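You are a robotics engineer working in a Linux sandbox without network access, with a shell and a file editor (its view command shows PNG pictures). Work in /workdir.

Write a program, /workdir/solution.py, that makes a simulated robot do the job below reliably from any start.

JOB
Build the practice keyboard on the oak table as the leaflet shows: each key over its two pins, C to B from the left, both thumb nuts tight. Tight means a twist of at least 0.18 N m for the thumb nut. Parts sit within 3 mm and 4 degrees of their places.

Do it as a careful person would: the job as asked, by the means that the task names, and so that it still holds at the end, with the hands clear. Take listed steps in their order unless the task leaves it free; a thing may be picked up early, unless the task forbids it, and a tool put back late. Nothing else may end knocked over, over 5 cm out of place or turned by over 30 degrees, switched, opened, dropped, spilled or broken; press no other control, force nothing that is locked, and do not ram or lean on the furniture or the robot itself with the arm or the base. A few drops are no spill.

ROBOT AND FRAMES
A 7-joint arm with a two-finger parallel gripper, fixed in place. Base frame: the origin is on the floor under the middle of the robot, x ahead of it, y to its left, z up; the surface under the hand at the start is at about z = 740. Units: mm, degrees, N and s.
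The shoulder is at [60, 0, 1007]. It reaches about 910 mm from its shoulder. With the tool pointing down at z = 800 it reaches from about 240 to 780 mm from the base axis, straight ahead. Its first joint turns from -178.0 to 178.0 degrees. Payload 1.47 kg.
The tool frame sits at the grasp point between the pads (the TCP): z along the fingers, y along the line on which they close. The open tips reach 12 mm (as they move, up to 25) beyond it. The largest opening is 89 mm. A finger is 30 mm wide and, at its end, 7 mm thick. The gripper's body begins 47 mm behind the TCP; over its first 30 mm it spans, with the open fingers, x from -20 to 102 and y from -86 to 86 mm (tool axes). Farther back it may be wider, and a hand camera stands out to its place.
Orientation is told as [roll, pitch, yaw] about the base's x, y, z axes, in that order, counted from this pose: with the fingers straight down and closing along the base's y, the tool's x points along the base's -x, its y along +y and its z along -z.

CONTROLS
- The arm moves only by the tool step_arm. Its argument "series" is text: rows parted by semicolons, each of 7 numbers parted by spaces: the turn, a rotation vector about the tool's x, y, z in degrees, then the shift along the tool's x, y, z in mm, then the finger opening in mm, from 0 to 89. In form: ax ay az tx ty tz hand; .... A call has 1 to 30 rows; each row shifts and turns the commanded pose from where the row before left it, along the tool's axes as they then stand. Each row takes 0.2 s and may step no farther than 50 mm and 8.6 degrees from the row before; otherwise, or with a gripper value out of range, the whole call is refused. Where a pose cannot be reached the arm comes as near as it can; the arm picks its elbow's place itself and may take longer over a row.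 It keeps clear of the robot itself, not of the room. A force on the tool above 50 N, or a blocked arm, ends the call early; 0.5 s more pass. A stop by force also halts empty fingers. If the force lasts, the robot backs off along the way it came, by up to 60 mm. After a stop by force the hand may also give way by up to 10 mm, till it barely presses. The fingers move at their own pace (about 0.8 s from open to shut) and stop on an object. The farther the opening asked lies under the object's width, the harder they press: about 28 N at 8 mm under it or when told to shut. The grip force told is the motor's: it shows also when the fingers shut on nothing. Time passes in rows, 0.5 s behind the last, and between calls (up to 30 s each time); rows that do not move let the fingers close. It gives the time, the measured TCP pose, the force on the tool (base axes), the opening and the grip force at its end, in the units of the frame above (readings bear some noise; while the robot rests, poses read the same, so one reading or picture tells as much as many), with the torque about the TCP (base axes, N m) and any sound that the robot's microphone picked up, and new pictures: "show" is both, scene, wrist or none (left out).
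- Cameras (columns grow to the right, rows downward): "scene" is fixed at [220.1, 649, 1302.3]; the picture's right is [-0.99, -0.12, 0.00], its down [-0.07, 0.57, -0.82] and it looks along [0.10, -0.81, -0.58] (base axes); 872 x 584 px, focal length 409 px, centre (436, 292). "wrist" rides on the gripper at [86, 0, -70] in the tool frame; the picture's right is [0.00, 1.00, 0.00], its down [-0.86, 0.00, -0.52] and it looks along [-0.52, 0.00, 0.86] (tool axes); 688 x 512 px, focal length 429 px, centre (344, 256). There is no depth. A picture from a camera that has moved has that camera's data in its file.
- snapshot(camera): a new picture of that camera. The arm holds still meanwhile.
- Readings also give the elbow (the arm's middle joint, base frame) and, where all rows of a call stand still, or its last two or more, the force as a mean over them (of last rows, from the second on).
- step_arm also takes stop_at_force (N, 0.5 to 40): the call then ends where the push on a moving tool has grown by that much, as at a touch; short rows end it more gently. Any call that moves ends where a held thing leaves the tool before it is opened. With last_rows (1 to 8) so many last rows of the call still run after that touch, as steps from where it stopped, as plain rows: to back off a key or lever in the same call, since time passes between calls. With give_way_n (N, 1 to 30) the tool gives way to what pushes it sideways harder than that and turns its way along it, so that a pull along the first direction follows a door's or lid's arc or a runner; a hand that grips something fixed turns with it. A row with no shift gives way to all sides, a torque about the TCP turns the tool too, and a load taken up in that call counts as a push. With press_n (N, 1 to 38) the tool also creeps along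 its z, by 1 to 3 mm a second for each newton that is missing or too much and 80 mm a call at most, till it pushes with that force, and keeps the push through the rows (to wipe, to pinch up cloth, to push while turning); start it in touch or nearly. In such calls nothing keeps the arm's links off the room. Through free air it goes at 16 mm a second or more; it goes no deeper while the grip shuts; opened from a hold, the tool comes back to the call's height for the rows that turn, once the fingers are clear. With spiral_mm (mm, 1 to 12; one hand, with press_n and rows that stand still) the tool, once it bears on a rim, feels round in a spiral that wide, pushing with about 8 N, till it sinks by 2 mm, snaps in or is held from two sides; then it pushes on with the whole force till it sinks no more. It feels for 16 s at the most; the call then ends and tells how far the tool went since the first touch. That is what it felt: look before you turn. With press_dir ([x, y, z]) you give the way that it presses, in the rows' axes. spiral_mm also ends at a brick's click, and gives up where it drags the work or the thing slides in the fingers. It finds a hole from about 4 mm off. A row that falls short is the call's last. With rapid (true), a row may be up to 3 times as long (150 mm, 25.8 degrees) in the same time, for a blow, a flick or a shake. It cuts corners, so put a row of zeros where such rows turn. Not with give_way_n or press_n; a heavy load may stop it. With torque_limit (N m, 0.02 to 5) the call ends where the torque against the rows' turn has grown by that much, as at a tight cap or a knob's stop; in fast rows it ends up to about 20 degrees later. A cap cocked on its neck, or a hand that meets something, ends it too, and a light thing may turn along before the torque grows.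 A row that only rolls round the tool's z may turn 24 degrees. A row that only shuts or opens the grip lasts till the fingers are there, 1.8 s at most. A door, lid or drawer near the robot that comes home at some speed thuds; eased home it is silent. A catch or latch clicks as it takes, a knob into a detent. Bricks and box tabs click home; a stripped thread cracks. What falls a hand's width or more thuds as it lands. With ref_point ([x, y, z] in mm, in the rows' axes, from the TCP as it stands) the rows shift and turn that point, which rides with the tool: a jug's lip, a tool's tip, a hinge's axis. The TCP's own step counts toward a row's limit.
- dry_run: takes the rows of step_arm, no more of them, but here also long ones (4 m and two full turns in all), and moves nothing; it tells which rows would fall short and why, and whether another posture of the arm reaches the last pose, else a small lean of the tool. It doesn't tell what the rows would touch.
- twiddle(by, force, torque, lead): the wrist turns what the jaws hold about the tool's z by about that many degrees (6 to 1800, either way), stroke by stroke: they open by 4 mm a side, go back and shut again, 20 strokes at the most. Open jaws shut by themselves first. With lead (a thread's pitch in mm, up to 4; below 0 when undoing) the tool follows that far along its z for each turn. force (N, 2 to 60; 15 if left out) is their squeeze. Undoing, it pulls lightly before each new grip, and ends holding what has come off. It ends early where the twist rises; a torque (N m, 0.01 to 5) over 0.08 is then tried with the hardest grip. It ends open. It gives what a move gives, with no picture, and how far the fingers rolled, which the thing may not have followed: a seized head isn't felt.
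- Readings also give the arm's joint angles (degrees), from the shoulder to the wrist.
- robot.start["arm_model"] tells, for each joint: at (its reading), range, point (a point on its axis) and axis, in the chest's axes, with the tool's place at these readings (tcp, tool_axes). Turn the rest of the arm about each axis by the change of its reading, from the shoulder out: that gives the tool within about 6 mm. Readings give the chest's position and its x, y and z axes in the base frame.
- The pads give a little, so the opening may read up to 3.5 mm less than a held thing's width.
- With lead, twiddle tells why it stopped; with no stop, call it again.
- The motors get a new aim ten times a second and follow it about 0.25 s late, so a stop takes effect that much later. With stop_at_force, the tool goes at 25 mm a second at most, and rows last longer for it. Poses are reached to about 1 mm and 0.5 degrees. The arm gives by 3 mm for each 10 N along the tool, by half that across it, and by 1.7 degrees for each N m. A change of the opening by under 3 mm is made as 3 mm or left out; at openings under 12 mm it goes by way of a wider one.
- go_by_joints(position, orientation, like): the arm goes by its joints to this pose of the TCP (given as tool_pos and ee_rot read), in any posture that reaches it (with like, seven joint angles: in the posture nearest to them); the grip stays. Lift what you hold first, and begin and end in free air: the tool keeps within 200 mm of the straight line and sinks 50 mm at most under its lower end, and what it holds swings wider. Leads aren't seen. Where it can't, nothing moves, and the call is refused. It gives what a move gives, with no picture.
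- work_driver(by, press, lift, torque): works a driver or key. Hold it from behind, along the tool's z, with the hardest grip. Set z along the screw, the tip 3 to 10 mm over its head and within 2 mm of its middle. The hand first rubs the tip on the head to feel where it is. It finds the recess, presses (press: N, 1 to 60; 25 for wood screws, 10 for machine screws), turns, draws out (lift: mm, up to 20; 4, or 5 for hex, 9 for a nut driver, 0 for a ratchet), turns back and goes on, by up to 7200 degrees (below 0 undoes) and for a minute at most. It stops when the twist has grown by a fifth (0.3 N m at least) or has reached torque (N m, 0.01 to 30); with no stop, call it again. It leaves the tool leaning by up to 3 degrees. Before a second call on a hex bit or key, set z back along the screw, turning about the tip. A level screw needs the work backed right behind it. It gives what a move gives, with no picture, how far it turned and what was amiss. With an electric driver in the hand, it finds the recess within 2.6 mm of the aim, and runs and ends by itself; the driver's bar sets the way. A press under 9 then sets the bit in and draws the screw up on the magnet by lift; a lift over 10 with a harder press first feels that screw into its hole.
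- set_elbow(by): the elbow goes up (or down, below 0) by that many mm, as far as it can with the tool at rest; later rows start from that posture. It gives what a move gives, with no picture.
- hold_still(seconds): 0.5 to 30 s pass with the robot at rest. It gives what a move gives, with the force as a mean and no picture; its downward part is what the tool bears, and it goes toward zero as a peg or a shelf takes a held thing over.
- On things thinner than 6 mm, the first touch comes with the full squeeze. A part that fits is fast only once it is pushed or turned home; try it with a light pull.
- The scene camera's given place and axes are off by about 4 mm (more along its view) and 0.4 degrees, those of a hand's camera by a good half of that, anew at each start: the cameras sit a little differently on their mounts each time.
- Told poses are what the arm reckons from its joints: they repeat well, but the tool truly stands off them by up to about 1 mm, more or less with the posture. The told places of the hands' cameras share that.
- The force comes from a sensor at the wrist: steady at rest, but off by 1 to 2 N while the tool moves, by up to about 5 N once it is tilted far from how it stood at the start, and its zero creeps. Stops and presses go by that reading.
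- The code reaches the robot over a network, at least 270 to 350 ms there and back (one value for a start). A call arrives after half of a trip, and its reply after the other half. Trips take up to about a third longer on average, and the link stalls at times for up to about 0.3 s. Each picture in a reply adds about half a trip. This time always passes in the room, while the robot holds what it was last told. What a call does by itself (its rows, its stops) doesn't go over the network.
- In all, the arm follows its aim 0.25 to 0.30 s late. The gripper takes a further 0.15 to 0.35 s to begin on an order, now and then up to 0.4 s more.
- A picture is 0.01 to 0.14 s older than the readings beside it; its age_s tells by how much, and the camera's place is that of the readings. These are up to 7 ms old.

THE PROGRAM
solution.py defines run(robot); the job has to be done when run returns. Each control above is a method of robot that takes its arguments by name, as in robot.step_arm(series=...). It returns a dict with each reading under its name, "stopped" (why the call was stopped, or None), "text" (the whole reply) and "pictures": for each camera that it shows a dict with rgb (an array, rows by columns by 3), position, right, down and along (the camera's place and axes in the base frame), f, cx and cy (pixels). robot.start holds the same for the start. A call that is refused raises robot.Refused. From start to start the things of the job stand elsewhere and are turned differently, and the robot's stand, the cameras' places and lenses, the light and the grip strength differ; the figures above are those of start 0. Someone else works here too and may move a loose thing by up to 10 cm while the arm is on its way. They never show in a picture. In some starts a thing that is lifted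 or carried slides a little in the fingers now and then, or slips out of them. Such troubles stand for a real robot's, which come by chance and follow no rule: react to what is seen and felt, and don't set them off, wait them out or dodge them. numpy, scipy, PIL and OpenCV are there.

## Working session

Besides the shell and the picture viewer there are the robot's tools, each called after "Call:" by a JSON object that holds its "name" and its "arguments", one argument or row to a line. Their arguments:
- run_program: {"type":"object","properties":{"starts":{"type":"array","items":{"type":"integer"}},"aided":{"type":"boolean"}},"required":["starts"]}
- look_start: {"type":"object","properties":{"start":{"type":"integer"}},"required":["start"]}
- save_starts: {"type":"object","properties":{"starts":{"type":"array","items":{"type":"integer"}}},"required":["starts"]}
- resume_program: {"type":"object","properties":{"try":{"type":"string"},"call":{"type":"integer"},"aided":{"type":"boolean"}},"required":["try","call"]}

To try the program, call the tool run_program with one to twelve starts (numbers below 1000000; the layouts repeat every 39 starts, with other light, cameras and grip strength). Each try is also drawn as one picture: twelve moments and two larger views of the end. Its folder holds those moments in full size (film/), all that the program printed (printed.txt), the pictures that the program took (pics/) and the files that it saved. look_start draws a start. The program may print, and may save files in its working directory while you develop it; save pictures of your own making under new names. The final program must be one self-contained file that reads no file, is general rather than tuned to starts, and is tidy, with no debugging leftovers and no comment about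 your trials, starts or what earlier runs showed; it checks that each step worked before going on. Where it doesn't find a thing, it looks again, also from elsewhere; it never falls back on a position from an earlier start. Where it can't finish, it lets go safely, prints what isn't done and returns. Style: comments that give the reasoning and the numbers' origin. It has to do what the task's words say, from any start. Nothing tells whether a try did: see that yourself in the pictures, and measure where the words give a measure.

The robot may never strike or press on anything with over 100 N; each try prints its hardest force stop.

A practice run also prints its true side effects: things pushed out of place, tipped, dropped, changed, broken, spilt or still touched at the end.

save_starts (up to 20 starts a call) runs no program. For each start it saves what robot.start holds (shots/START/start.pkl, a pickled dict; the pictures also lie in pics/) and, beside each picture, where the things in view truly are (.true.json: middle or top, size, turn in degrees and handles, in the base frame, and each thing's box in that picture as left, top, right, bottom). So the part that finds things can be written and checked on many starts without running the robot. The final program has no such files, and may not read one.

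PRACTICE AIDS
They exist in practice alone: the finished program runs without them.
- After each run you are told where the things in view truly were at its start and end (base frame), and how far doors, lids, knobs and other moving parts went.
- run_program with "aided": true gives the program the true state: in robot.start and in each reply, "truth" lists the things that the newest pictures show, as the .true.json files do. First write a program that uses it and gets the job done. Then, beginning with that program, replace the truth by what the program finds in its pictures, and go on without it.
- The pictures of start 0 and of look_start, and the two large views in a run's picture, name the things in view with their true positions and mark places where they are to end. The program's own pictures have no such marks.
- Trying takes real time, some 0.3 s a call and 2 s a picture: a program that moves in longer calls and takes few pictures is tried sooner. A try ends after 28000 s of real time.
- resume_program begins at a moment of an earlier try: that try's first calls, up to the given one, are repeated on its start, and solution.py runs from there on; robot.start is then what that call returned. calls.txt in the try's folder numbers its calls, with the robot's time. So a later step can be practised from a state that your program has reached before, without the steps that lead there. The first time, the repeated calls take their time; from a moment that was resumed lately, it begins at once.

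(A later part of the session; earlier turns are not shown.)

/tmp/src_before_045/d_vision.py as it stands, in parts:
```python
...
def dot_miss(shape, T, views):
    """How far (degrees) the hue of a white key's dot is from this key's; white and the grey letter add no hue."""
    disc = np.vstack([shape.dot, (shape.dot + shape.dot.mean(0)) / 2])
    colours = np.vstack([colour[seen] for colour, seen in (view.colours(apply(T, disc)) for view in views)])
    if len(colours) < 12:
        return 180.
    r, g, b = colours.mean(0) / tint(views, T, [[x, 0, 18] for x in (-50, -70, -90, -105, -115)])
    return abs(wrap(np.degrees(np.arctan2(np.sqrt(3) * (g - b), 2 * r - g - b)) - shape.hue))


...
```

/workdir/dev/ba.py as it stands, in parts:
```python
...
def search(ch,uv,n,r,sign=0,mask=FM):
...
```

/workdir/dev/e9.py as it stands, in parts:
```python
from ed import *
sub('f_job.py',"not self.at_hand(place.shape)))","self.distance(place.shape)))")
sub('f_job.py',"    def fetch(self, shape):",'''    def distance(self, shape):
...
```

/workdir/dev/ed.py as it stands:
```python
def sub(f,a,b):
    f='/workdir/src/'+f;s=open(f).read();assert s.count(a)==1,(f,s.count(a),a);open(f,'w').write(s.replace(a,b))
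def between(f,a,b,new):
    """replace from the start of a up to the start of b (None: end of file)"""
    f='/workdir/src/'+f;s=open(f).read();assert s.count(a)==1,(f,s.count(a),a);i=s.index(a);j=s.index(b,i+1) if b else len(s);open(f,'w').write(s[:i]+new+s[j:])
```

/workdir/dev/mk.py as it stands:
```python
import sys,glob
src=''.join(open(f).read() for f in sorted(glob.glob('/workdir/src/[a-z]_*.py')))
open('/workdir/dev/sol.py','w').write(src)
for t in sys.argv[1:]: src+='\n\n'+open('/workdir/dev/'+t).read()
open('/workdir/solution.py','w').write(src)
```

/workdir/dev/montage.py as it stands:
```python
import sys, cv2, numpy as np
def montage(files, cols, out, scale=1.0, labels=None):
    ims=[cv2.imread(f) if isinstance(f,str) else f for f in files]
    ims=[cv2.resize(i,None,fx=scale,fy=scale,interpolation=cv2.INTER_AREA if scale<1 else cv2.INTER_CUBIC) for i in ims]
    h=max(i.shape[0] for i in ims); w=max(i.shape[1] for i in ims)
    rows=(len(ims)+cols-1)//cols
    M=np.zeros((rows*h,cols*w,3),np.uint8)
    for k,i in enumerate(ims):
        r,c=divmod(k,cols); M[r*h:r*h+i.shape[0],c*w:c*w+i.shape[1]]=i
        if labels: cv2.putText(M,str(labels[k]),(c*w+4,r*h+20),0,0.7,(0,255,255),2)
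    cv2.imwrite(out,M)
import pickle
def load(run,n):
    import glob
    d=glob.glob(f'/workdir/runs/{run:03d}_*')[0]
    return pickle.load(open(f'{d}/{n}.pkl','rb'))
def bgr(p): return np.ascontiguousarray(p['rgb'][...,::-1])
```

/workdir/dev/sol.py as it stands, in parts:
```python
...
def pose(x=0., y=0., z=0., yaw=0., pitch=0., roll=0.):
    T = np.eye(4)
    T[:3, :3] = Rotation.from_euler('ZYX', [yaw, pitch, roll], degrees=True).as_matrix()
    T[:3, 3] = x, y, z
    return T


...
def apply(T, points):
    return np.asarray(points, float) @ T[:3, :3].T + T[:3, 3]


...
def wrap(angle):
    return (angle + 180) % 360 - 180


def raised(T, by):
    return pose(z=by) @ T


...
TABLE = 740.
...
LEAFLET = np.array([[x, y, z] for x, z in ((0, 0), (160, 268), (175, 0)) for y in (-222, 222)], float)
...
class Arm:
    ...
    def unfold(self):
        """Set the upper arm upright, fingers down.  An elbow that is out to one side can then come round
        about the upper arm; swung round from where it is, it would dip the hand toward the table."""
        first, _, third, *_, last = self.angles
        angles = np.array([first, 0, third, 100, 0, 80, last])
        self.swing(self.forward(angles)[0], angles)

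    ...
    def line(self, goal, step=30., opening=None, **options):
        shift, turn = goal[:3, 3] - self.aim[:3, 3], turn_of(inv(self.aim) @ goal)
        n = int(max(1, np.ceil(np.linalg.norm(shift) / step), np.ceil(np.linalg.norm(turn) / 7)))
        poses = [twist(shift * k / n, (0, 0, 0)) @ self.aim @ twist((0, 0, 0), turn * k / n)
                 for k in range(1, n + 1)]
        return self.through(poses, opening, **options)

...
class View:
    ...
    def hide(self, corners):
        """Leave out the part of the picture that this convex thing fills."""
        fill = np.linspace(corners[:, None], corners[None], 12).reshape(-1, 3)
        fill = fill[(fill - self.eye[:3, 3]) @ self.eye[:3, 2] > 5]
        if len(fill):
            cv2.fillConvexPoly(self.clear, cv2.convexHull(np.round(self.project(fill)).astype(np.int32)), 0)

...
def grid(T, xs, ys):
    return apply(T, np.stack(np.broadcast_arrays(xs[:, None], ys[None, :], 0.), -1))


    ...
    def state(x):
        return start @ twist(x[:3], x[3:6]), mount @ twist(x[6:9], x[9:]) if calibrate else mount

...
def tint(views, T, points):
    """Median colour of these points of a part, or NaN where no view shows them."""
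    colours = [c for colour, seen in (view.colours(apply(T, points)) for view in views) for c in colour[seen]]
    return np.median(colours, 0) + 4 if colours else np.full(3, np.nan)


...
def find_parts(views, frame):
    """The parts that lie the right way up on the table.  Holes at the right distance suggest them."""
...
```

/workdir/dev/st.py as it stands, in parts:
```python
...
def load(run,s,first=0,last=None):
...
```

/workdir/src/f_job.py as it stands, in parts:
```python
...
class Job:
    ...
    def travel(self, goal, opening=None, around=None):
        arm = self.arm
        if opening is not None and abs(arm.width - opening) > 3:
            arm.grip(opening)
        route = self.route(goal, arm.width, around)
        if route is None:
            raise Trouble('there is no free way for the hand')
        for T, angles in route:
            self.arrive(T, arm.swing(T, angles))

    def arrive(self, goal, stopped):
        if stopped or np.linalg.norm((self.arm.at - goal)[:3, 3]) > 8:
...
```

```bash
cd /workdir/dev; cat st.py; ls ../runs | awk -F_ '{print $1}' | uniq -c | tail -40; ls ../runs/068_start10 ../runs/068_start10/pics | head -30
```

```text
import pickle,glob,numpy as np,cv2
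from data import *
from montage import montage
SH={s.name:s for s in [*WHITE_KEYS.values(),SHARP,BLOCK,RAIL,NUT,FRAME]}
def load(run,s,first=0,last=None):
    d=f'/workdir/runs/{run:03d}_start{s}';S=pickle.load(open(d+'/state.pkl','rb'))
    cam=Camera.__new__(Camera);cam.gain=np.ones(3,np.float32);cam.__dict__.update(S['cam'])
    P=sorted(glob.glob(d+'/pics/*wrist.png'),key=lambda f:int(f.split('/')[-1].split('_')[0]));P=[pic(f) for f in P[len(P)-len(S['views']):][first:last]]
    V=[]
    for p,(told,op,label,fits) in zip(P,S['views'][first:last]):
        v=View(p,op,cam);v.label=label;v.fits=fits;V.append(v)
    return S,V
      1 022
      1 023
      1 024
      1 025
      1 026
      1 027
      1 028
      1 029
      1 030
      1 031
      1 032
      1 033
      1 034
      1 035
     12 036
      8 037
      8 038
      1 039
      1 040
      6 041
      8 042
      8 043
     12 044
      1 045
     12 046
      6 054
     12 055
     12 056
     12 057
      1 058
      1 059
      1 060
      1 061
      1 062
      1 063
      1 064
      1 065
      1 066
      1 067
      6 068
../runs/068_start10:
calls.txt
film
film.png
jobs.pkl
pics
printed.txt
solution.py
state.pkl
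trace.txt

../runs/068_start10/pics:
000_scene.json
000_scene.png
000_wrist.json
000_wrist.png
004_wrist.json
004_wrist.png
006_wrist.json
006_wrist.png
009_wrist.json
009_wrist.png
011_wrist.json
011_wrist.png
013_wrist.json
013_wrist.png
016_wrist.json
016_wrist.png
018_wrist.json
018_wrist.png
```

```bash
cd /workdir/dev; export PYTHONPATH=.:$PYTHONPATH; python mk.py; ls ../runs/*/state.pkl | wc -l; cat > /tmp/d.py <<'EOF'
from st import *
import sol, sys, os, re
from multiprocessing import Pool
def dot(shape,T,views):
    disc = np.vstack([shape.dot, (shape.dot + shape.dot.mean(0)) / 2])
    colours = np.vstack([colour[seen] for colour, seen in (view.colours(apply(T, disc)) for view in views)])
    iv=tint(views, T, [[x, 0, 18] for x in (-50, -70, -90, -105, -115)])
    r,g,b=colours.mean(0)/iv
    tail=tint(views,T,[[x,0,18] for x in (10,18,26,34)])
    return np.hypot(np.sqrt(3)*(g-b),2*r-g-b)/2, iv[2]/iv[0], tail[2]/tail[0]
def one(a):
    run,s,first,last=a
    try:
        S,V=load(run,s,first,last)
        V=[v for v in V if v.label=='overlook']
        for v in V: v.hide(apply(S['leaflet'],LEAFLET))
        P=find_parts(V,S['frame'])
    except Exception as e: return a,str(e)
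    return a,' '.join('%s %.2f/%.2f/%.2f'%(p.shape.name[0],*dot(p.shape,p.pose,V)) for p in sorted(P,key=lambda p:p.shape.name) if p.shape.kind=='white')
jobs=[(68,10,58,67),(68,10,68,72),(68,10,80,89),(68,10,93,102),(68,10,111,120)]
for f in sorted(glob.glob('/workdir/runs/0[456]*/state.pkl')):
    m=re.search(r'(\d+)_start(\d+)',f)
    if int(m[1]) in (44,46,55,68): jobs.append((int(m[1]),int(m[2]),0,14))
with Pool(4) as p:
    for a,t in p.imap(one,jobs): print(a,t,flush=True)
EOF
nproc; timeout 560 python /tmp/d.py
```

```text
156
2
(68, 10, 58, 67) B 0.18/1.00/0.83 D 0.13/0.88/0.92
(68, 10, 68, 72) B 0.17/1.00/0.85 D 0.13/0.87/0.95
(68, 10, 80, 89) D 0.16/0.86/0.87
(68, 10, 93, 102) D 0.15/0.91/0.96
(68, 10, 111, 120) E 0.11/0.85/0.87
(44, 117, 0, 14) A 0.26/1.00/0.79 B 0.16/0.99/0.80 C 0.46/0.99/0.83 D 0.35/0.98/0.70 E 0.41/0.97/0.75 F 0.31/0.99/0.88 G 0.39/0.98/0.82
(44, 118, 0, 14) A 0.29/1.00/0.91 B 0.08/1.00/0.91 C 0.45/1.00/0.95 D 0.34/1.00/0.87 E 0.36/1.00/0.88 F 0.35/1.00/0.99 G 0.35/1.00/0.98
(44, 119, 0, 14) A 0.24/1.00/0.70 B 0.23/1.00/0.70 C 0.52/1.00/0.74 D 0.47/0.98/0.63 E 0.51/1.00/0.67 F 0.28/1.00/0.74 G 0.37/1.00/0.73
(44, 120, 0, 14) A 0.25/1.00/0.67 B 0.24/0.99/0.67 C 0.51/0.97/0.68 D 0.44/0.96/0.63 E 0.49/1.00/0.66 F 0.27/0.98/0.71 G 0.36/1.00/0.72
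(44, 121, 0, 14) A 0.25/0.93/0.63 B 0.25/0.94/0.64 C 0.46/0.92/0.65 D 0.47/0.92/0.60 E 0.50/0.92/0.62 F 0.25/0.93/0.67 G 0.39/0.94/0.65
(44, 122, 0, 14) A 0.25/0.93/0.66 B 0.24/0.94/0.64 C 0.49/0.92/0.66 D 0.52/0.89/0.64 E 0.51/0.94/0.62 F 0.25/0.92/0.68 G 0.39/0.95/0.67
(44, 123, 0, 14) A 0.28/1.00/0.79 B 0.18/1.00/0.76 C 0.52/1.00/0.80 D 0.39/1.00/0.66 E 0.45/1.00/0.75 F 0.32/1.00/0.82 G 0.39/1.00/0.83
(44, 124, 0, 14) A 0.25/0.90/0.61 B 0.26/0.89/0.62 C 0.47/0.89/0.64 D 0.46/0.90/0.58 E 0.56/0.89/0.61 F 0.27/0.90/0.65 G 0.41/0.89/0.65
(44, 125, 0, 14) A 0.26/0.95/0.71 B 0.17/1.01/0.82 C 0.48/1.03/0.88 D 0.42/0.99/0.70 E 0.36/1.00/0.80 F 0.25/0.92/0.86 G 0.40/1.00/0.87
(44, 126, 0, 14) A 0.27/1.02/0.97 B 0.07/1.00/0.94 C 0.39/1.00/0.91 D 0.32/1.03/0.79 E 0.26/1.00/0.89 F 0.35/1.00/0.95 G 0.33/1.01/0.98
(44, 127, 0, 14) A 0.27/1.00/0.83 B 0.13/1.00/0.84 C 0.46/1.00/0.90 D 0.38/1.00/0.80 E 0.38/1.00/0.79 F 0.32/1.00/0.91 G 0.35/1.00/0.87
(44, 128, 0, 14) A 0.26/1.00/0.76 B 0.20/1.01/0.71 C 0.51/1.00/0.76 E 0.44/1.00/0.69 F 0.29/1.00/0.82 G 0.40/1.01/0.77
(46, 129, 0, 14) A 0.23/1.06/0.74 B 0.23/1.05/0.70 C 0.50/1.04/0.73 D 0.39/1.07/0.71 E 0.48/1.04/0.66 F 0.26/1.05/0.77 G 0.36/1.05/0.72
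(46, 130, 0, 14) A 0.26/1.00/0.75 B 0.19/1.00/0.75 C 0.47/1.01/0.78 E 0.43/1.01/0.73 F 0.28/1.01/0.80 G 0.37/1.01/0.79
(46, 131, 0, 14) A 0.28/1.00/0.83 B 0.15/1.00/0.80 C 0.47/1.00/0.85 D 0.38/1.00/0.68 E 0.43/1.00/0.74 F 0.35/1.00/0.87 G 0.37/1.00/0.81
(46, 132, 0, 14) A 0.25/0.92/0.62 B 0.27/0.95/0.63 C 0.48/0.89/0.65 D 0.51/0.89/0.58 E 0.53/0.93/0.60 F 0.25/0.93/0.66 G 0.43/0.91/0.64
(46, 133, 0, 14) A 0.25/0.96/0.63 B 0.25/0.95/0.64 C 0.49/0.92/0.65 D 0.47/0.94/0.61 E 0.53/0.92/0.62 F 0.26/0.95/0.67 G 0.39/0.95/0.66
(46, 134, 0, 14) A 0.25/1.00/0.73 B 0.20/0.99/0.75 C 0.47/0.99/0.74 D 0.45/0.98/0.68 E 0.43/1.00/0.71 F 0.26/1.01/0.79 G 0.38/1.00/0.81
(46, 135, 0, 14) need at least one array to concatenate
(46, 136, 0, 14) A 0.23/1.00/0.69 B 0.24/1.01/0.67 C 0.51/0.97/0.68 D 0.44/1.01/0.66 E 0.53/1.00/0.64 F 0.26/0.98/0.72 G 0.36/1.03/0.71
(46, 137, 0, 14) A 0.27/0.92/0.63 B 0.26/0.91/0.64 C 0.48/0.92/0.65 D 0.49/0.93/0.61 E 0.53/0.93/0.61 F 0.27/0.92/0.66 G 0.41/0.92/0.65
(46, 138, 0, 14) A 0.26/1.04/0.68 B 0.22/1.00/0.70 C 0.52/1.00/0.74 D 0.45/1.00/0.65 E 0.49/1.00/0.67 F 0.29/1.00/0.76 G 0.40/1.00/0.73
(46, 139, 0, 14) A 0.27/0.93/0.63 B 0.26/0.97/0.63 C 0.53/0.96/0.64 D 0.49/0.92/0.60 E 0.54/0.93/0.59 F 0.25/0.96/0.67 G 0.38/0.98/0.64
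(46, 140, 0, 14) A 0.26/0.98/0.63 B 0.27/1.00/0.67 C 0.52/1.00/0.69 D 0.49/0.97/0.61 E 0.57/1.01/0.65 F 0.25/0.93/0.70 G 0.37/1.00/0.69
(55, 1001, 0, 14) A 0.23/0.98/0.65 B 0.22/0.95/0.65 C 0.47/0.93/0.68 D 0.43/0.91/0.59 E 0.48/0.94/0.62 F 0.26/0.95/0.70 G 0.38/0.95/0.66
(55, 1002, 0, 14) A 0.26/1.03/0.91 B 0.07/1.02/0.99 C 0.43/1.00/1.02 D 0.33/1.04/0.91 E 0.18/1.00/0.95 F 0.34/1.01/0.96 G 0.32/1.02/1.02
(55, 1007, 0, 14) A 0.28/1.00/1.00 B 0.09/1.00/0.91 C 0.51/1.00/0.93 D 0.42/1.00/0.80 E 0.32/1.00/0.90 F 0.35/1.00/0.96 G 0.40/1.00/0.97
(55, 1013, 0, 14) A 0.27/0.98/0.70 B 0.18/0.96/0.70 C 0.50/0.97/0.74 D 0.45/1.00/0.75 E 0.45/0.95/0.65 F 0.30/0.96/0.76 G 0.39/0.96/0.72
(55, 1023, 0, 14) A 0.24/0.96/0.66 B 0.23/0.95/0.64 C 0.50/0.95/0.67 D 0.45/0.94/0.61 E 0.52/0.95/0.62 F 0.28/0.95/0.69 G 0.39/0.95/0.67
(55, 1028, 0, 14) A 0.27/0.94/0.64 B 0.26/0.95/0.66 C 0.52/0.95/0.65 D 0.46/0.96/0.60 E 0.49/0.93/0.62 F 0.26/0.96/0.68 G 0.40/0.95/0.66
(55, 1050, 0, 14) A 0.26/1.00/0.79 B 0.18/1.00/0.86 C 0.44/1.00/0.83 D 0.39/1.00/0.76 E 0.40/1.00/0.80 F 0.32/1.00/0.84 G 0.37/1.00/0.89
(55, 1052, 0, 14) A 0.24/0.96/0.64 B 0.25/0.97/0.65 C 0.53/0.96/0.68 D 0.46/0.95/0.64 E 0.50/0.94/0.62 F 0.26/0.96/0.68 G 0.40/0.95/0.66
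(55, 1056, 0, 14) A 0.26/1.00/0.83 B 0.14/1.00/0.82 C 0.47/1.00/0.87 D 0.41/1.00/0.81 E 0.43/1.00/0.79 F 0.32/1.00/0.92 G 0.37/1.00/0.87
(55, 1064, 0, 14) A 0.24/1.00/0.69 B 0.23/1.00/0.69 C 0.54/0.99/0.70 E 0.56/1.00/0.64 F 0.29/1.00/0.74 G 0.39/1.00/0.71
(55, 1082, 0, 14) A 0.23/1.00/0.68 B 0.22/0.99/0.65 C 0.53/0.99/0.68 D 0.43/0.92/0.61 E 0.47/0.95/0.63 F 0.29/0.98/0.74 G 0.38/0.97/0.65
(55, 1094, 0, 14) A 0.27/1.00/0.86 B 0.12/1.00/0.86 C 0.46/1.00/0.89 D 0.45/1.00/0.79 E 0.40/1.00/0.85 F 0.34/1.00/0.88 G 0.34/1.00/0.93
(68, 10, 0, 14) A 0.27/1.01/0.85 B 0.15/1.00/0.78 C 0.46/1.00/0.85 D 0.41/1.00/0.81 E 0.39/1.00/0.85 F 0.31/1.00/0.90 G 0.40/1.00/0.94
(68, 17, 0, 14) A 0.28/1.00/0.84 B 0.14/1.00/0.91 C 0.50/1.00/0.88 D 0.44/1.00/0.81 E 0.40/1.00/0.88 F 0.34/1.00/0.91 G 0.38/1.00/0.98
(68, 24, 0, 14) A 0.33/1.00/0.89 C 0.44/1.00/1.00 D 0.42/1.00/0.90 E 0.24/1.00/0.97 F 0.39/1.01/1.00 G 0.42/1.01/1.00
(68, 3, 0, 14) A 0.26/1.01/0.70 B 0.16/1.00/0.72 C 0.50/1.01/0.74 D 0.44/1.05/0.65 E 0.42/1.01/0.72 F 0.33/1.05/0.75 G 0.41/1.00/0.77
(68, 31, 0, 14) A 0.27/1.00/0.75 B 0.17/1.00/0.75 C 0.50/1.00/0.77 D 0.42/1.00/0.71 E 0.51/1.00/0.71 F 0.30/1.00/0.81 G 0.42/1.00/0.79
(68, 38, 0, 14) A 0.26/0.92/0.64 B 0.24/0.92/0.62 C 0.51/0.92/0.64 D 0.45/0.93/0.60 E 0.53/0.91/0.61 F 0.26/0.93/0.65 G 0.41/0.93/0.65
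```

```bash
cd /workdir/dev; export PYTHONPATH=.:$PYTHONPATH; python - <<'EOF'
s=open('/tmp/d.py').read()
s=s.replace("    return np.hypot(np.sqrt(3)*(g-b),2*r-g-b)/2, iv[2]/iv[0], tail[2]/tail[0]","""    near=tint(views,T,shape.dot+[20,0,0]);r2,g2,b2=colours.mean(0)/near
    return np.hypot(np.sqrt(3)*(g-b),2*r-g-b)/2, np.hypot(np.sqrt(3)*(g2-b2),2*r2-g2-b2)/2, wrap(np.degrees(np.arctan2(np.sqrt(3)*(g2-b2),2*r2-g2-b2))-shape.hue)""").replace("%.2f/%.2f/%.2f","%.2f/%.2f/%.0f").replace("in (44,46,55,68)","in (55,68)")
s=s.replace("with Pool(4)","jobs+=[(44,118,0,14),(44,126,0,14)]\nwith Pool(2)")
open('/tmp/d.py','w').write(s)
EOF
timeout 560 python /tmp/d.py; python - <<'EOF'
from st import *
S,V=load(68,10,68,72)
T=pose(176,571,TABLE,134)
out=[]
for v in V:
    c,_=v.colours(grid(T@pose(z=18),np.arange(-160,130,.4),np.arange(-30,30,.4)));out.append(np.transpose(c,(1,0,2)))
cv2.imwrite('/workdir/view/upside.png',np.vstack(out)[...,::-1])
EOF
```

```text
(68, 10, 58, 67) B 0.18/0.18/-15 D 0.13/0.01/-112
(68, 10, 68, 72) B 0.17/0.17/-21 D 0.13/0.03/-34
(68, 10, 80, 89) D 0.16/0.01/13
(68, 10, 93, 102) D 0.15/0.01/13
(68, 10, 111, 120) E 0.11/0.01/-76
(55, 1001, 0, 14) A 0.23/0.25/-6 B 0.22/0.22/-7 C 0.47/0.47/-1 D 0.43/0.43/-3 E 0.48/0.49/1 F 0.26/0.26/3 G 0.38/0.37/4
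(55, 1002, 0, 14) A 0.26/0.26/3 B 0.07/0.07/-12 C 0.43/0.43/2 D 0.33/0.33/8 E 0.18/0.18/9 F 0.34/0.34/-3 G 0.32/0.32/-4
(55, 1007, 0, 14) A 0.28/0.28/-3 B 0.09/0.09/-21 C 0.51/0.51/1 D 0.42/0.41/5 E 0.32/0.32/9 F 0.35/0.35/-1 G 0.40/0.40/-3
(55, 1013, 0, 14) A 0.27/0.26/-4 B 0.18/0.18/-14 C 0.50/0.50/-1 D 0.45/0.45/2 E 0.45/0.45/3 F 0.30/0.30/4 G 0.39/0.40/3
(55, 1023, 0, 14) A 0.24/0.24/-7 B 0.23/0.24/-5 C 0.50/0.50/-1 D 0.45/0.46/-4 E 0.52/0.51/0 F 0.28/0.27/2 G 0.39/0.38/5
(55, 1028, 0, 14) A 0.27/0.27/-5 B 0.26/0.26/-8 C 0.52/0.52/-2 D 0.46/0.46/-4 E 0.49/0.49/-1 F 0.26/0.25/4 G 0.40/0.40/6
(55, 1050, 0, 14) A 0.26/0.26/-2 B 0.18/0.18/-8 C 0.44/0.44/1 D 0.39/0.39/1 E 0.40/0.41/5 F 0.32/0.32/-2 G 0.37/0.37/3
(55, 1052, 0, 14) A 0.24/0.25/-8 B 0.25/0.24/-7 C 0.53/0.53/-1 D 0.46/0.46/-3 E 0.50/0.52/-0 F 0.26/0.25/4 G 0.40/0.40/5
(55, 1056, 0, 14) A 0.26/0.26/-1 B 0.14/0.14/-13 C 0.47/0.47/1 D 0.41/0.41/4 E 0.43/0.43/6 F 0.32/0.32/-1 G 0.37/0.37/0
(55, 1064, 0, 14) A 0.24/0.24/3 B 0.23/0.22/-5 C 0.54/0.54/-0 E 0.56/0.56/4 F 0.29/0.29/-5 G 0.39/0.39/6
(55, 1082, 0, 14) A 0.23/0.23/-1 B 0.22/0.22/-5 C 0.53/0.53/-0 D 0.43/0.44/-2 E 0.47/0.47/1 F 0.29/0.28/2 G 0.38/0.37/4
(55, 1094, 0, 14) A 0.27/0.27/0 B 0.12/0.12/-5 C 0.46/0.46/1 D 0.45/0.45/3 E 0.40/0.40/5 F 0.34/0.34/1 G 0.34/0.34/-3
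(68, 10, 0, 14) A 0.27/0.27/0 B 0.15/0.15/-17 C 0.46/0.46/1 D 0.41/0.41/3 E 0.39/0.39/7 F 0.31/0.31/-3 G 0.40/0.40/2
(68, 17, 0, 14) A 0.28/0.28/-1 B 0.14/0.14/-16 C 0.50/0.50/1 D 0.44/0.44/6 E 0.40/0.40/8 F 0.34/0.34/-2 G 0.38/0.38/0
(68, 24, 0, 14) A 0.33/0.33/-3 C 0.44/0.45/0 D 0.42/0.42/4 E 0.24/0.24/8 F 0.39/0.39/-3 G 0.42/0.42/-2
(68, 3, 0, 14) A 0.26/0.26/1 B 0.16/0.16/-15 C 0.50/0.50/1 D 0.44/0.45/1 E 0.42/0.42/5 F 0.33/0.33/-5 G 0.41/0.41/2
(68, 31, 0, 14) A 0.27/0.27/-1 B 0.17/0.17/-18 C 0.50/0.50/1 D 0.42/0.42/3 E 0.51/0.51/6 F 0.30/0.30/-2 G 0.42/0.42/3
(68, 38, 0, 14) A 0.26/0.26/-9 B 0.24/0.25/-9 C 0.51/0.51/-1 D 0.45/0.45/-3 E 0.53/0.53/-1 F 0.26/0.26/4 G 0.41/0.40/5
(44, 118, 0, 14) A 0.29/0.29/2 B 0.08/0.08/-12 C 0.45/0.45/1 D 0.34/0.34/14 E 0.36/0.36/7 F 0.35/0.35/1 G 0.35/0.35/-4
(44, 126, 0, 14) A 0.27/0.26/-2 B 0.07/0.07/-16 C 0.39/0.40/2 D 0.32/0.32/7 E 0.26/0.26/9 F 0.35/0.35/-0 G 0.33/0.33/-2[ WARN:0@0.254] global loadsave.cpp:1063 imwrite_ Unsupported depth image for selected encoder is fallbacked to CV_8U.
```

View /workdir/view/upside.png

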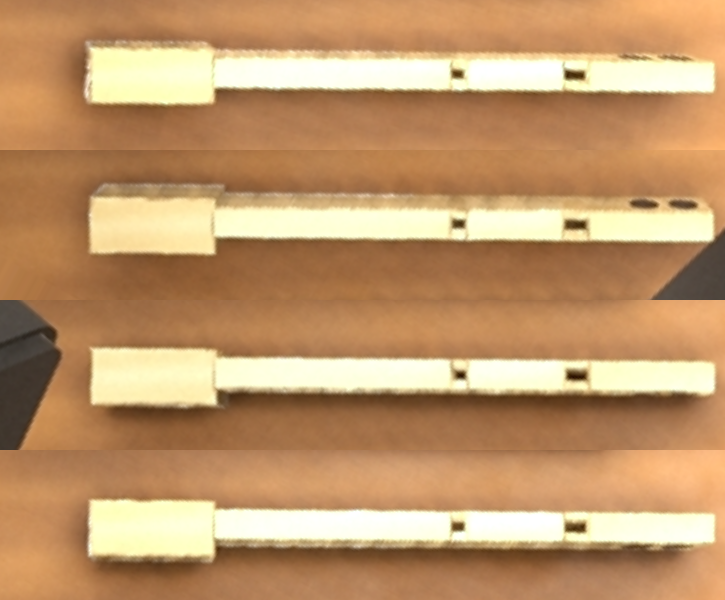

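```bash
cd /workdir/dev; export PYTHONPATH=.:$PYTHONPATH; cat > /tmp/e.py <<'EOF'
from ed import *
sub('d_vision.py','''    r, g, b = colours.mean(0) / tint(views, T, [[x, 0, 18] for x in (-50, -70, -90, -105, -115)])
    return abs(wrap(np.degrees(np.arctan2(np.sqrt(3) * (g - b), 2 * r - g - b)) - shape.hue))
''','''    r, g, b = colours.mean(0) / tint(views, T, shape.dot + [20, 0, 0])
    # Against the head beside it even a glaring pink dot has a chroma of 0.07; a key's bare underside has under 0.03.
    chroma = complex(r - (g + b) / 2, np.sqrt(3) / 2 * (g - b))
    return abs(wrap(np.angle(chroma, deg=True) - shape.hue)) if abs(chroma) > .045 else 180.
''')
EOF
python /tmp/e.py; python mk.py; cd ../runs; grep -n -E "DROP|TROUBLE" 068_start17/trace.txt | grep -v "found no way" | head -20 | cut -c1-200; sed -n '1000,1366p' 068_start17/trace.txt | grep -v -E "snapshot|travel<overlook" | cut -c1-210 | tail -95
```

```text
212:   DROP 1/16
214:   !! TROUBLE injected install<build
290:   !! TROUBLE stopped in row 3: the held thing left the tool; the commanded pose is now the measured one move<lift<fetch
316:   !! TROUBLE stopped in row 4: the held thing left the tool; the commanded pose is now the measured one move<lift<fetch
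505:   DROP 7/17
507:   !! TROUBLE injected install<build
715:   !! TROUBLE the end block is not in the fingers close_on<take<fetch
770:   DROP 9/12
772:   !! TROUBLE injected install<build
922:   DROP 10/14
924:   !! TROUBLE injected install<build
976:   DROP 7/15
978:   !! TROUBLE injected install<build
1027:   DROP 4/5
1029:   !! TROUBLE injected install<build
1064:   !! TROUBLE no thumb nut lies ready fetch<install<build
1111:   !! TROUBLE the fingers met something at the thumb nut close_on<take<shift
1243:   !! TROUBLE stopped in row 3: the held thing left the tool; the commanded pose is now the measured one move<lift<tip_over
1359:   !! TROUBLE there is no free way for the hand travel<overlook<look_at
1360:   !! TROUBLE there is no free way for the hand travel<overlook<look_at
#1007 t2056  rise<install<build (-14.14 97.33 132.09 | 39.56 -0.10 0.30) F -0.1 -0.4 -0.2 M 0.04 0.01 0.01 w 0.0 22.6 q 37 37 23 83 -15 62 -20
== right thumb nut at call 1007
#1008 t2062  grip<travel<take (-14.14 97.33 132.09 | 39.56 -0.10 0.30) F -0.1 -0.4 -0.3 M 0.04 0.0 0.01 w 49.9 0.0 q 37 37 23 83 -15 62 -20
#1009 t2064 go_by_joints travel<take<shift (-11.40 -142.31 123.49 | 79.06 0.10 -0.00) F -0.2 0.1 0.4 M -0.01 -0.02 0.01 w 49.9 0.1 q 31 36 1 82 -1 60 -90
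   fit thumb nut sight<take<shift (-9.71 -131.27 0.49 | -10.53 -0.00 -0.00) moved [-0.09  0.23  0.  ] [0.   0.   0.38] [[48, 28], [48, 28], [24, 24]]
#1011 t2066  move<close_on<take (-11.90 -142.38 77.39 | 79.56 0.00 -0.00) F -0.1 -0.3 -0.4 M 0.02 0.01 0.02 w 34.0 0.0 q 31 40 2 84 -1 55 -90
#1012 t2067  move<close_on<take (-11.19 -141.81 63.29 | 79.56 0.00 -0.00) F -0.1 -0.3 0.0 M 0.04 0.01 0.02 w 34.0 0.1 q 31 41 2 85 -1 53 -90
#1013 t2071  feel<close_on<take (-11.76 -142.24 25.99 | 79.56 0.00 0.10) F -0.1 0.0 -0.1 M -0.01 0.0 0.01 w 34.0 0.0 q 31 44 2 85 -2 49 -90
#1014 t2073  grip<close_on<take (-11.62 -142.24 26.39 | 79.56 0.00 -0.00) F 0.1 -0.1 0.2 M 0.01 0.0 0.02 w 25.2 27.9 q 31 44 2 85 -2 49 -90
#1015 t2074  move<lift<shift (-12.18 -141.67 66.39 | 79.56 0.00 -0.00) F -0.2 -0.1 -0.5 M -0.01 -0.01 0.01 w 25.2 28.8 q 31 41 2 85 -2 53 -90
#1016 t2076  move<lift<shift (-11.69 -141.74 121.49 | 79.56 0.00 0.10) F -0.2 -0.3 -0.7 M 0.02 -0.01 0.01 w 25.2 28.0 q 30 37 3 82 -2 60 -90
#1017 t2081 go_by_joints travel<carry_to<shift (-23.37 -165.00 122.99 | -91.34 0.20 0.10) F 0.1 -0.5 -0.5 M 0.06 0.03 0.02 w 25.2 27.8 q 32 35 -1 84 1 59 76
#1018 t2084  carry_to<shift<fetch (-23.23 -165.00 52.59 | -91.34 0.20 0.10) F -0.4 -0.6 -0.6 M 0.08 -0.04 0.01 w 25.2 28.0 q 32 41 -1 87 1 51 76
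#1019 t2089  feel<put_down<shift (-23.02 -165.07 26.59 | -91.24 0.10 0.10) F 1.0 0.3 1.2 M -0.02 0.05 0.03 w 25.2 28.3 q 30 43 0 88 0 48 76
#1020 t2092  grip<put_down<shift (-23.44 -164.93 26.09 | -91.34 0.10 0.10) F -0.2 -0.3 0.1 M 0.02 -0.01 0.02 w 33.1 0.0 q 31 43 0 88 0 48 76
#1021 t2094  move<put_down<shift (-23.23 -165.00 121.29 | -91.34 0.10 0.10) F 0.1 -0.6 -0.5 M 0.07 0.03 0.01 w 33.1 0.0 q 31 35 0 85 0 59 76
   parts 1 thu(603,312,30)0.98
#1031 t2113  grip<travel<take (-184.64 -132.57 293.39 | -15.14 -30.90 0.00) F 0.0 -0.3 -0.6 M 0.04 -0.02 0.04 w 49.9 0.1 q 31 -24 -1 141 0 31 0
#1032 t2117 go_by_joints travel<take<tip_over (-116.24 -200.22 75.79 | 15.26 -60.00 179.80) F -0.5 -0.2 -0.2 M 0.01 -0.03 -0.02 w 49.9 0.1 q 14 20 -1 131 115 44 -150
   fit thumb nut sight<take<tip_over (-24.37 -176.48 0.49 | -15.55 -0.00 0.00) moved [-0.33 -0.71 -0.  ] [ 0.   -0.   -0.37] [[48, 48], [48, 45], [24, 24]]
#1034 t2120  move<close_on<take (-79.60 -190.91 52.89 | 14.76 -60.00 179.80) F 0.0 -0.6 -0.1 M 0.03 0.01 0.07 w 37.9 0.0 q 17 27 0 124 120 42 -152
#1035 t2121  move<close_on<take (-67.79 -187.45 45.99 | 14.76 -60.00 179.80) F 0.3 -0.2 -0.1 M 0.0 0.02 0.06 w 37.9 0.1 q 18 30 0 122 121 41 -152
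#1036 t2125  feel<close_on<take (-37.03 -179.62 26.79 | 14.76 -60.00 179.80) F 0.0 -0.2 -0.5 M 0.04 -0.02 0.03 w 37.9 0.1 q 20 36 1 115 123 39 -153
#1037 t2127  grip<close_on<take (-37.10 -179.84 26.99 | 14.76 -60.00 179.80) F 0.1 -0.3 -0.4 M 0.04 0.0 0.04 w 25.9 28.2 q 20 36 1 115 123 39 -153
#1038 t2128  move<lift<tip_over (-37.10 -179.98 68.49 | 14.86 -60.00 179.70) F 0.1 -0.3 -0.4 M 0.05 -0.01 0.05 w 0.0 22.6 q 20 30 1 117 120 37 -148 stopped in row 3: the held thing left the tool; the commanded 
   !! TROUBLE stopped in row 3: the held thing left the tool; the commanded pose is now the measured one move<lift<tip_over
#1039 t2130  grip<let_go<recover (-37.17 -179.91 68.29 | 14.76 -60.00 179.80) F 0.2 -0.3 -0.6 M 0.07 -0.01 0.06 w 7.9 0.1 q 20 30 1 117 120 37 -148
#1040 t2132  rise<let_go<recover (-85.90 -192.96 97.39 | 14.76 -60.00 179.80) F 0.0 -0.1 -0.3 M 0.02 -0.01 0.02 w 7.9 0.0 q 17 20 0 127 115 39 -146
   parts 1 thu(606,310,30)1.00
   parts 1 thu(606,310,30)0.98
== right thumb nut at call 1067
#1068 t2178  grip<travel<take (-443.97 -294.04 267.19 | -56.84 -22.10 -0.10) F 0.2 -0.1 -0.3 M -0.01 0.02 0.02 w 49.9 0.1 q -11 -46 0 155 0 48 0
#1069 t2182 go_by_joints travel<take<tip_over (-115.25 -202.62 75.19 | 14.46 -59.90 0.40) F 0.4 -0.6 -0.3 M 0.05 0.03 0.11 w 49.9 0.1 q 13 21 0 130 114 43 -150
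   fit thumb nut sight<take<tip_over (-23.38 -179.87 0.49 | -16.10 -0.00 0.00) moved [-0.33 -1.01 -0.  ] [ 0.    0.   -0.62] [[48, 48], [48, 41], [24, 24]]
#1071 t2184  move<close_on<take (-77.62 -193.17 53.09 | 14.26 -59.90 -0.40) F 0.3 -0.3 -0.2 M 0.01 0.02 0.08 w 37.9 0.1 q 16 28 1 123 120 41 -153
#1072 t2186  move<close_on<take (-66.52 -190.71 46.09 | 14.26 -59.90 -0.40) F 0.1 -0.7 -0.2 M 0.05 0.01 0.08 w 37.9 0.0 q 16 30 1 121 121 40 -153
#1073 t2189  feel<close_on<take (-35.97 -182.67 27.39 | 14.26 -59.90 -0.40) F 0.1 -0.3 -0.1 M 0.0 0.02 0.06 w 37.9 0.1 q 19 36 2 115 124 38 -154
#1074 t2191  grip<close_on<take (-36.11 -182.81 27.59 | 14.26 -59.90 -0.40) F 0.0 -0.4 -0.2 M 0.02 0.02 0.07 w 25.9 27.9 q 19 36 2 115 124 38 -154
#1075 t2192  move<lift<tip_over (-36.39 -182.67 67.29 | 14.26 -59.90 -0.40) F 0.1 -0.3 -1.1 M 0.06 -0.01 0.06 w 25.9 28.2 q 19 30 2 117 120 36 -149
#1076 t2194  move<lift<tip_over (-83.28 -194.30 95.39 | 14.26 -59.90 -0.40) F 0.1 0.1 -0.6 M -0.02 0.02 0.03 w 25.9 27.9 q 16 21 1 126 116 38 -147
#1077 t2200 go_by_joints travel<carry_to<lay_aside (-10.75 -218.11 137.19 | 13.46 -59.90 0.50) F -0.1 -0.3 -0.3 M -0.01 0.02 0.03 w 25.9 27.7 q 18 26 2 111 106 33 -131
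#1078 go_by_joints travel<carry_to<lay_aside REFUSED it found no way there; nothing moved
   !! TROUBLE it found no way there; nothing moved travel<carry_to<lay_aside
#1079 t2207  travel<carry_to<lay_aside (-20.14 -202.90 122.39 | -41.64 -30.50 41.60) F 0.3 -0.6 -0.4 M 0.03 0.05 0.08 w 25.9 27.6 q 20 26 2 111 87 29 -69
#1080 t2214  travel<carry_to<lay_aside (-24.10 -198.65 117.69 | -73.74 2.20 40.80) F 0.3 -0.3 -0.5 M 0.01 0.04 0.05 w 25.9 27.5 q 28 25 -4 110 71 27 -7
#1081 t2221  travel<carry_to<lay_aside (-19.92 -194.49 119.79 | -114.84 22.20 25.90) F 0.2 -0.5 -1.1 M 0.08 0.02 0.05 w 25.9 27.6 q 39 26 -13 109 59 25 52
#1082 t2228  travel<carry_to<lay_aside (-7.83 -188.62 131.39 | -163.14 29.50 7.20) F 0.2 -0.2 -1.0 M 0.02 0.03 0.04 w 25.9 27.7 q 51 28 -25 108 52 24 107
#1083 t2231  travel<carry_to<lay_aside (-1.18 -184.81 138.19 | 178.46 30.00 0.30) F -0.2 -0.4 -0.8 M 0.05 -0.02 0.03 w 25.9 27.9 q 57 29 -29 107 50 24 127
#1084 t2233 go_by_joints travel<carry_to<lay_aside (-34.90 -175.81 127.39 | 178.56 29.70 -0.10) F 0.3 -0.5 -0.3 M 0.02 0.07 0.06 w 25.9 28.4 q 31 21 -1 118 31 13 138
#1085 t2237  carry_to<lay_aside<tip_over (-34.83 -175.74 56.59 | 178.66 29.70 -0.10) F -0.4 -0.5 -0.5 M 0.03 -0.01 0.03 w 25.9 28.1 q 25 30 7 117 38 4 129
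#1086 t2241  feel<put_down<lay_aside (-35.26 -176.02 29.29 | 178.56 29.80 0.00) F -0.1 -0.9 1.2 M 0.04 -0.01 0.03 w 25.9 28.1 q 22 34 11 116 40 0 126
#1087 t2243  grip<put_down<lay_aside (-35.61 -175.38 28.99 | 178.66 29.80 0.00) F -0.1 -0.6 0.4 M 0.05 0.02 0.05 w 34.0 0.1 q 22 34 11 116 40 0 126
#1088 t2245  move<put_down<lay_aside (-83.27 -173.79 111.49 | 178.66 29.90 0.00) F 0.2 -0.7 0.0 M 0.08 0.03 0.06 w 34.0 0.0 q 25 16 5 128 38 8 129
   parts 0
   tumbled views [263, 264, 265, 266] (-13.93 -172.90 0.49 | 179.44 0.00 0.00) 0.73
#1098 t2264  grip<travel<take (-185.06 -132.43 293.79 | -14.94 -31.00 0.00) F 0.3 -0.3 -0.2 M 0.03 0.05 0.05 w 49.6 0.1 q 29 -24 0 141 0 31 -1
#1099 t2269 go_by_joints travel<take<shift (-19.63 -172.71 126.59 | 179.36 -0.20 -0.10) F 0.5 -0.3 -0.1 M 0.01 0.1 0.02 w 49.6 0.0 q 30 36 0 82 0 61 165
   fit thumb nut sight<take<shift (-13.95 -172.62 0.49 | 178.74 0.00 0.00) moved [ 0.01 -0.28  0.  ] [ 0.   -0.   -0.69] [[32, 27], [12, 10]]
#1101 t2271  move<close_on<take (-19.91 -172.28 81.39 | 178.96 -0.20 -0.10) F -0.6 -0.7 0.0 M 0.08 -0.06 0.01 w 33.6 0.1 q 30 39 0 84 0 55 165
#1102 t2272  move<close_on<take (-20.05 -172.56 67.79 | 178.96 -0.20 -0.10) F 0.4 -0.6 -0.1 M 0.06 0.09 0.01 w 33.6 0.0 q 30 41 0 85 0 54 165
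#1103 t2276  feel<close_on<take (-19.63 -172.28 30.59 | 178.96 -0.20 -0.10) F -0.1 -0.5 -0.2 M 0.06 0.0 0.01 w 33.6 0.1 q 31 44 0 85 1 50 165
#1104 t2278  grip<close_on<take (-19.77 -172.28 30.39 | 178.96 -0.20 -0.10) F -0.2 -0.6 -0.2 M 0.06 -0.01 0.01 w 25.2 27.7 q 31 44 0 85 0 50 165
#1105 t2279  move<lift<shift (-19.84 -172.07 71.09 | 178.96 -0.30 -0.10) F 0.2 -0.6 -0.9 M 0.07 0.05 0.01 w 25.2 28.3 q 31 40 -1 85 1 54 165
#1106 t2281  move<lift<shift (-20.19 -172.14 126.39 | 178.96 -0.30 -0.10) F 0.1 -0.7 -0.5 M 0.08 0.05 0.01 w 25.2 27.9 q 31 36 -1 82 1 61 165
#1107 t2286 go_by_joints travel<carry_to<shift (-18.92 -175.82 127.29 | -1.84 0.10 -0.00) F -0.1 -0.5 -0.4 M 0.04 0.0 0.02 w 25.2 28.1 q 29 36 1 82 0 61 -12
#1108 t2290  carry_to<shift<fetch (-18.92 -176.38 56.59 | -1.84 0.10 -0.00) F -0.2 -0.6 -0.4 M 0.07 -0.01 0.01 w 25.2 28.4 q 29 42 1 85 -1 52 -12
#1109 t2293  feel<put_down<shift (-18.99 -176.17 30.39 | -1.84 0.10 -0.00) F -0.6 -0.7 0.9 M 0.06 -0.02 0.02 w 25.2 27.3 q 29 44 1 85 -1 49 -12
#1110 t2295  grip<put_down<shift (-19.13 -176.03 30.09 | -1.64 0.10 -0.00) F 0.0 -0.7 -0.1 M 0.08 0.02 0.02 w 33.1 0.0 q 29 44 1 85 -1 49 -12
#1111 t2298  move<put_down<shift (-19.35 -176.38 125.69 | -1.64 -0.00 -0.00) F -0.1 -0.4 -0.3 M 0.04 0.02 0.0 w 33.1 0.0 q 28 36 1 82 -1 61 -12
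   parts 0
   tumbled views [268, 269, 270, 271] (-25.79 -176.04 0.49 | -0.05 -0.00 -0.00) 0.79
#1121 t2315  grip<travel<take (-184.78 -132.43 293.19 | -15.14 -31.00 0.00) F 0.1 -0.3 0.0 M 0.02 0.03 0.04 w 49.6 0.2 q 29 -24 0 141 0 31 0
#1122 t2320 go_by_joints travel<take<tip_over (-61.35 -176.07 123.29 | 179.96 14.90 0.00) F 0.2 -0.4 0.1 M 0.02 0.05 0.03 w 49.6 0.1 q 30 20 -3 112 9 32 155
   fit thumb nut sight<take<tip_over (-26.48 -176.14 0.49 | -1.26 -0.00 -0.00) moved [-0.69 -0.1  -0.  ] [-0.    0.   -1.21] [[40, 38], [0, 0]]
#1124 t2322  move<close_on<take (-50.10 -175.02 78.49 | 178.66 14.80 0.00) F 0.0 -0.4 0.1 M 0.03 0.02 0.02 w 37.6 0.1 q 29 27 0 111 9 27 157
#1125 t2324  move<close_on<take (-47.98 -176.58 65.79 | 178.66 14.80 0.10) F 0.3 -0.5 -0.2 M 0.04 0.06 0.04 w 37.6 0.0 q 29 29 0 110 9 26 157
#1126 t2327  feel<close_on<take (-38.01 -176.09 30.29 | 178.66 14.80 0.10) F 0.2 -0.4 -0.1 M 0.04 0.04 0.03 w 37.6 0.1 q 29 34 0 108 10 22 156
#1127 t2329  grip<close_on<take (-38.08 -176.16 30.39 | 178.66 14.80 0.10) F 0.1 -0.5 -0.2 M 0.05 0.04 0.03 w 25.2 27.9 q 29 34 0 108 10 22 156
#1128 t2331  move<lift<tip_over (-38.72 -175.95 70.59 | 178.66 14.80 0.10) F 0.1 -1.0 -0.7 M 0.12 0.03 0.04 w 25.2 28.5 q 30 29 -1 108 9 27 157
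#1129 t2333  move<lift<tip_over (-53.50 -175.72 124.19 | 178.66 14.80 0.10) F 0.0 -0.5 -0.3 M 0.03 0.03 0.03 w 25.2 27.6 q 30 22 -2 110 8 33 158
#1130 go_by_joints travel<carry_to<lay_aside REFUSED it found no way there; nothing moved
   !! TROUBLE it found no way there; nothing moved travel<carry_to<lay_aside
#1131 t2344  travel<carry_to<lay_aside (-43.94 -152.47 124.79 | -141.84 24.40 5.40) F 0.2 -0.4 -0.9 M 0.04 0.05 0.03 w 25.2 28.6 q 14 22 14 113 24 28 105
#1132 t2351  travel<carry_to<lay_aside (-33.82 -143.35 129.69 | -100.04 25.00 28.80) F 0.5 -0.5 -0.6 M 0.03 0.09 0.08 w 25.2 27.8 q -5 25 36 117 37 19 53
#1133 t2358  travel<carry_to<lay_aside (-26.40 -146.26 134.09 | -70.84 3.30 47.50) F 0.3 -0.5 -0.5 M 0.02 0.05 0.06 w 25.2 27.9 q -25 36 60 121 40 3 6
#1134 t2364  travel<carry_to<lay_aside (-27.39 -157.57 134.29 | -54.04 -29.60 49.10) F 0.3 -0.4 -0.4 M 0.0 0.04 0.08 w 25.2 28.1 q -34 50 69 128 20 -16 -20
#1135 t2371  travel<carry_to<lay_aside (-36.74 -171.42 127.89 | -21.34 -57.20 19.90) F 0.0 -0.3 -0.8 M 0.02 0.0 0.05 w 25.2 27.6 q -28 48 60 133 4 -33 -38
#1136 t2374  travel<carry_to<lay_aside (-40.70 -175.66 124.99 | -1.54 -60.00 180.00) F 0.1 -0.4 -0.6 M 0.01 0.02 0.07 w 25.2 27.6 q -25 46 55 134 2 -37 -44
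#1137 t2378  carry_to<lay_aside<tip_over (-39.50 -176.30 52.79 | -1.64 -60.00 -179.90) F 0.2 -0.2 -0.6 M 0.0 0.02 0.06 w 25.2 27.5 q -20 59 49 129 -2 -43 -48
#1138 t2382  feel<put_down<lay_aside (-40.28 -176.23 32.89 | -1.54 -60.00 180.00) F 0.3 -0.7 -0.7 M 0.05 0.02 0.11 w 25.2 28.0 q -19 62 48 128 -4 -44 -49 stopped in row 13: the force on the tool changed by as m
#1139 t2384  grip<put_down<lay_aside (-40.21 -176.44 33.19 | -1.84 -59.90 0.50) F 1.7 -0.8 1.4 M 0.05 0.17 0.09 w 33.1 0.0 q -19 62 48 128 -4 -44 -49
#1140 t2386  move<put_down<lay_aside (-123.71 -173.77 80.39 | -1.64 -60.00 -179.90) F 0.1 -0.8 -0.1 M 0.04 0.02 0.1 w 33.1 0.0 q -33 50 52 147 -8 -47 -44
   !! TROUBLE the hand cannot get to where it could see overlook<look_at<tip_over
#1142 t2406  grip<let_go<recover (-123.50 -173.98 80.19 | -1.64 -60.00 -179.90) F 0.2 -0.7 -0.2 M 0.04 0.03 0.11 w 88.8 0.0 q -33 50 52 147 -8 -47 -44
#1143 t2407  rise<let_go<recover (-164.09 -172.96 103.49 | -1.64 -60.00 -179.90) F 0.1 -0.6 0.0 M 0.02 0.03 0.09 w 88.8 0.1 q -43 44 58 156 -10 -47 -43
```

```bash
cd /workdir/dev; export PYTHONPATH=.:$PYTHONPATH; cat > /tmp/e.py <<'EOF'
from ed import *
sub('f_job.py','''        route = self.route(goal, arm.width, around)
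        if route is None:
            raise''','''        route = self.route(goal, arm.width, around)
        if route is None and abs(arm.angles[2]) > 30:   # an elbow that is out to one side needs height to come back
            arm.line(raised(arm.aim, max(TABLE + 300 - arm.aim[2, 3], 0)), 15)
            arm.unfold()
            route = self.route(goal, arm.width, around)
        if route is None:
            raise''')
EOF
python /tmp/e.py; cat res.py; grep "^==" ../runs/068_start17/trace.txt | tail -6; tail -5 ../runs/068_start17/calls.txt
```

```text
# usage: res.py RUN START CALL [tails]  -> solution.py that resumes from the job state saved at that call
import sys,pickle,subprocess,numpy as np
run,s,call=map(int,sys.argv[1:4])
S=pickle.load(open(f'/workdir/runs/{run:03d}_start{s}/jobs.pkl','rb'))[call]
st=pickle.load(open(f'/workdir/shots/{s%39}/start.pkl','rb'))
A={k:st[k] for k in('arm_model','chest axes','chest position')}
open('/workdir/dev/_res.py','w').write(f'''
_N0={call};_S={S!r};_A={A!r}
def _resume_init(s,robot):
    robot.start={{**robot.start,**_A}}
    SH={{x.name:x for x in [*WHITE_KEYS.values(),SHARP,BLOCK,RAIL,NUT]}}
    P=lambda p:Part(rolled(SH[p[0]],p[2] if p[2:] else 0),np.array(p[1]))
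    real=Camera.__init__;Camera.__init__=lambda c,*a:c.__dict__.update({{'gain':np.ones(3,np.float32),**{{k:np.array(v,np.float32 if k=='gain' else float) for k,v in _S['cam'].items()}}}})
    robot.start['pictures']={{'wrist':None}};_real_init(s,robot)
    s.frame,s.leaflet=np.array(_S['frame']),np.array(_S['leaflet']);s.loose=[P(p) for p in _S['loose']]
    s.spots=[np.array(T) for T in _S['spots']];s.held=_S['held'] and P(_S['held'])
    s.todo=[[p for p in st if p.name in sum(_S['todo'],[])] for st in STEPS];s.arm.opening=_S['opening']
    s.built=[Part(p.shape,s.frame@p.pose) for p in sum(STEPS,[]) if p.name not in sum(_S['todo'],[])]
_real_init=Job.__init__;Job.__init__=_resume_init;Job.survey=lambda s:None
''')
subprocess.run(['python','/workdir/dev/mk.py','_res.py',*sys.argv[4:],'trace.py'])
== left thumb nut at call 912
== left thumb nut at call 950
== right thumb nut at call 1007
== right thumb nut at call 1067
== right thumb nut at call 1147
== right thumb nut at call 1155
1148 2504.3 s step_arm
1149 2521.6 s step_arm
1150 2527.8 s step_arm
1151 2528.9 s step_arm
1152 2531.0 s step_arm
```

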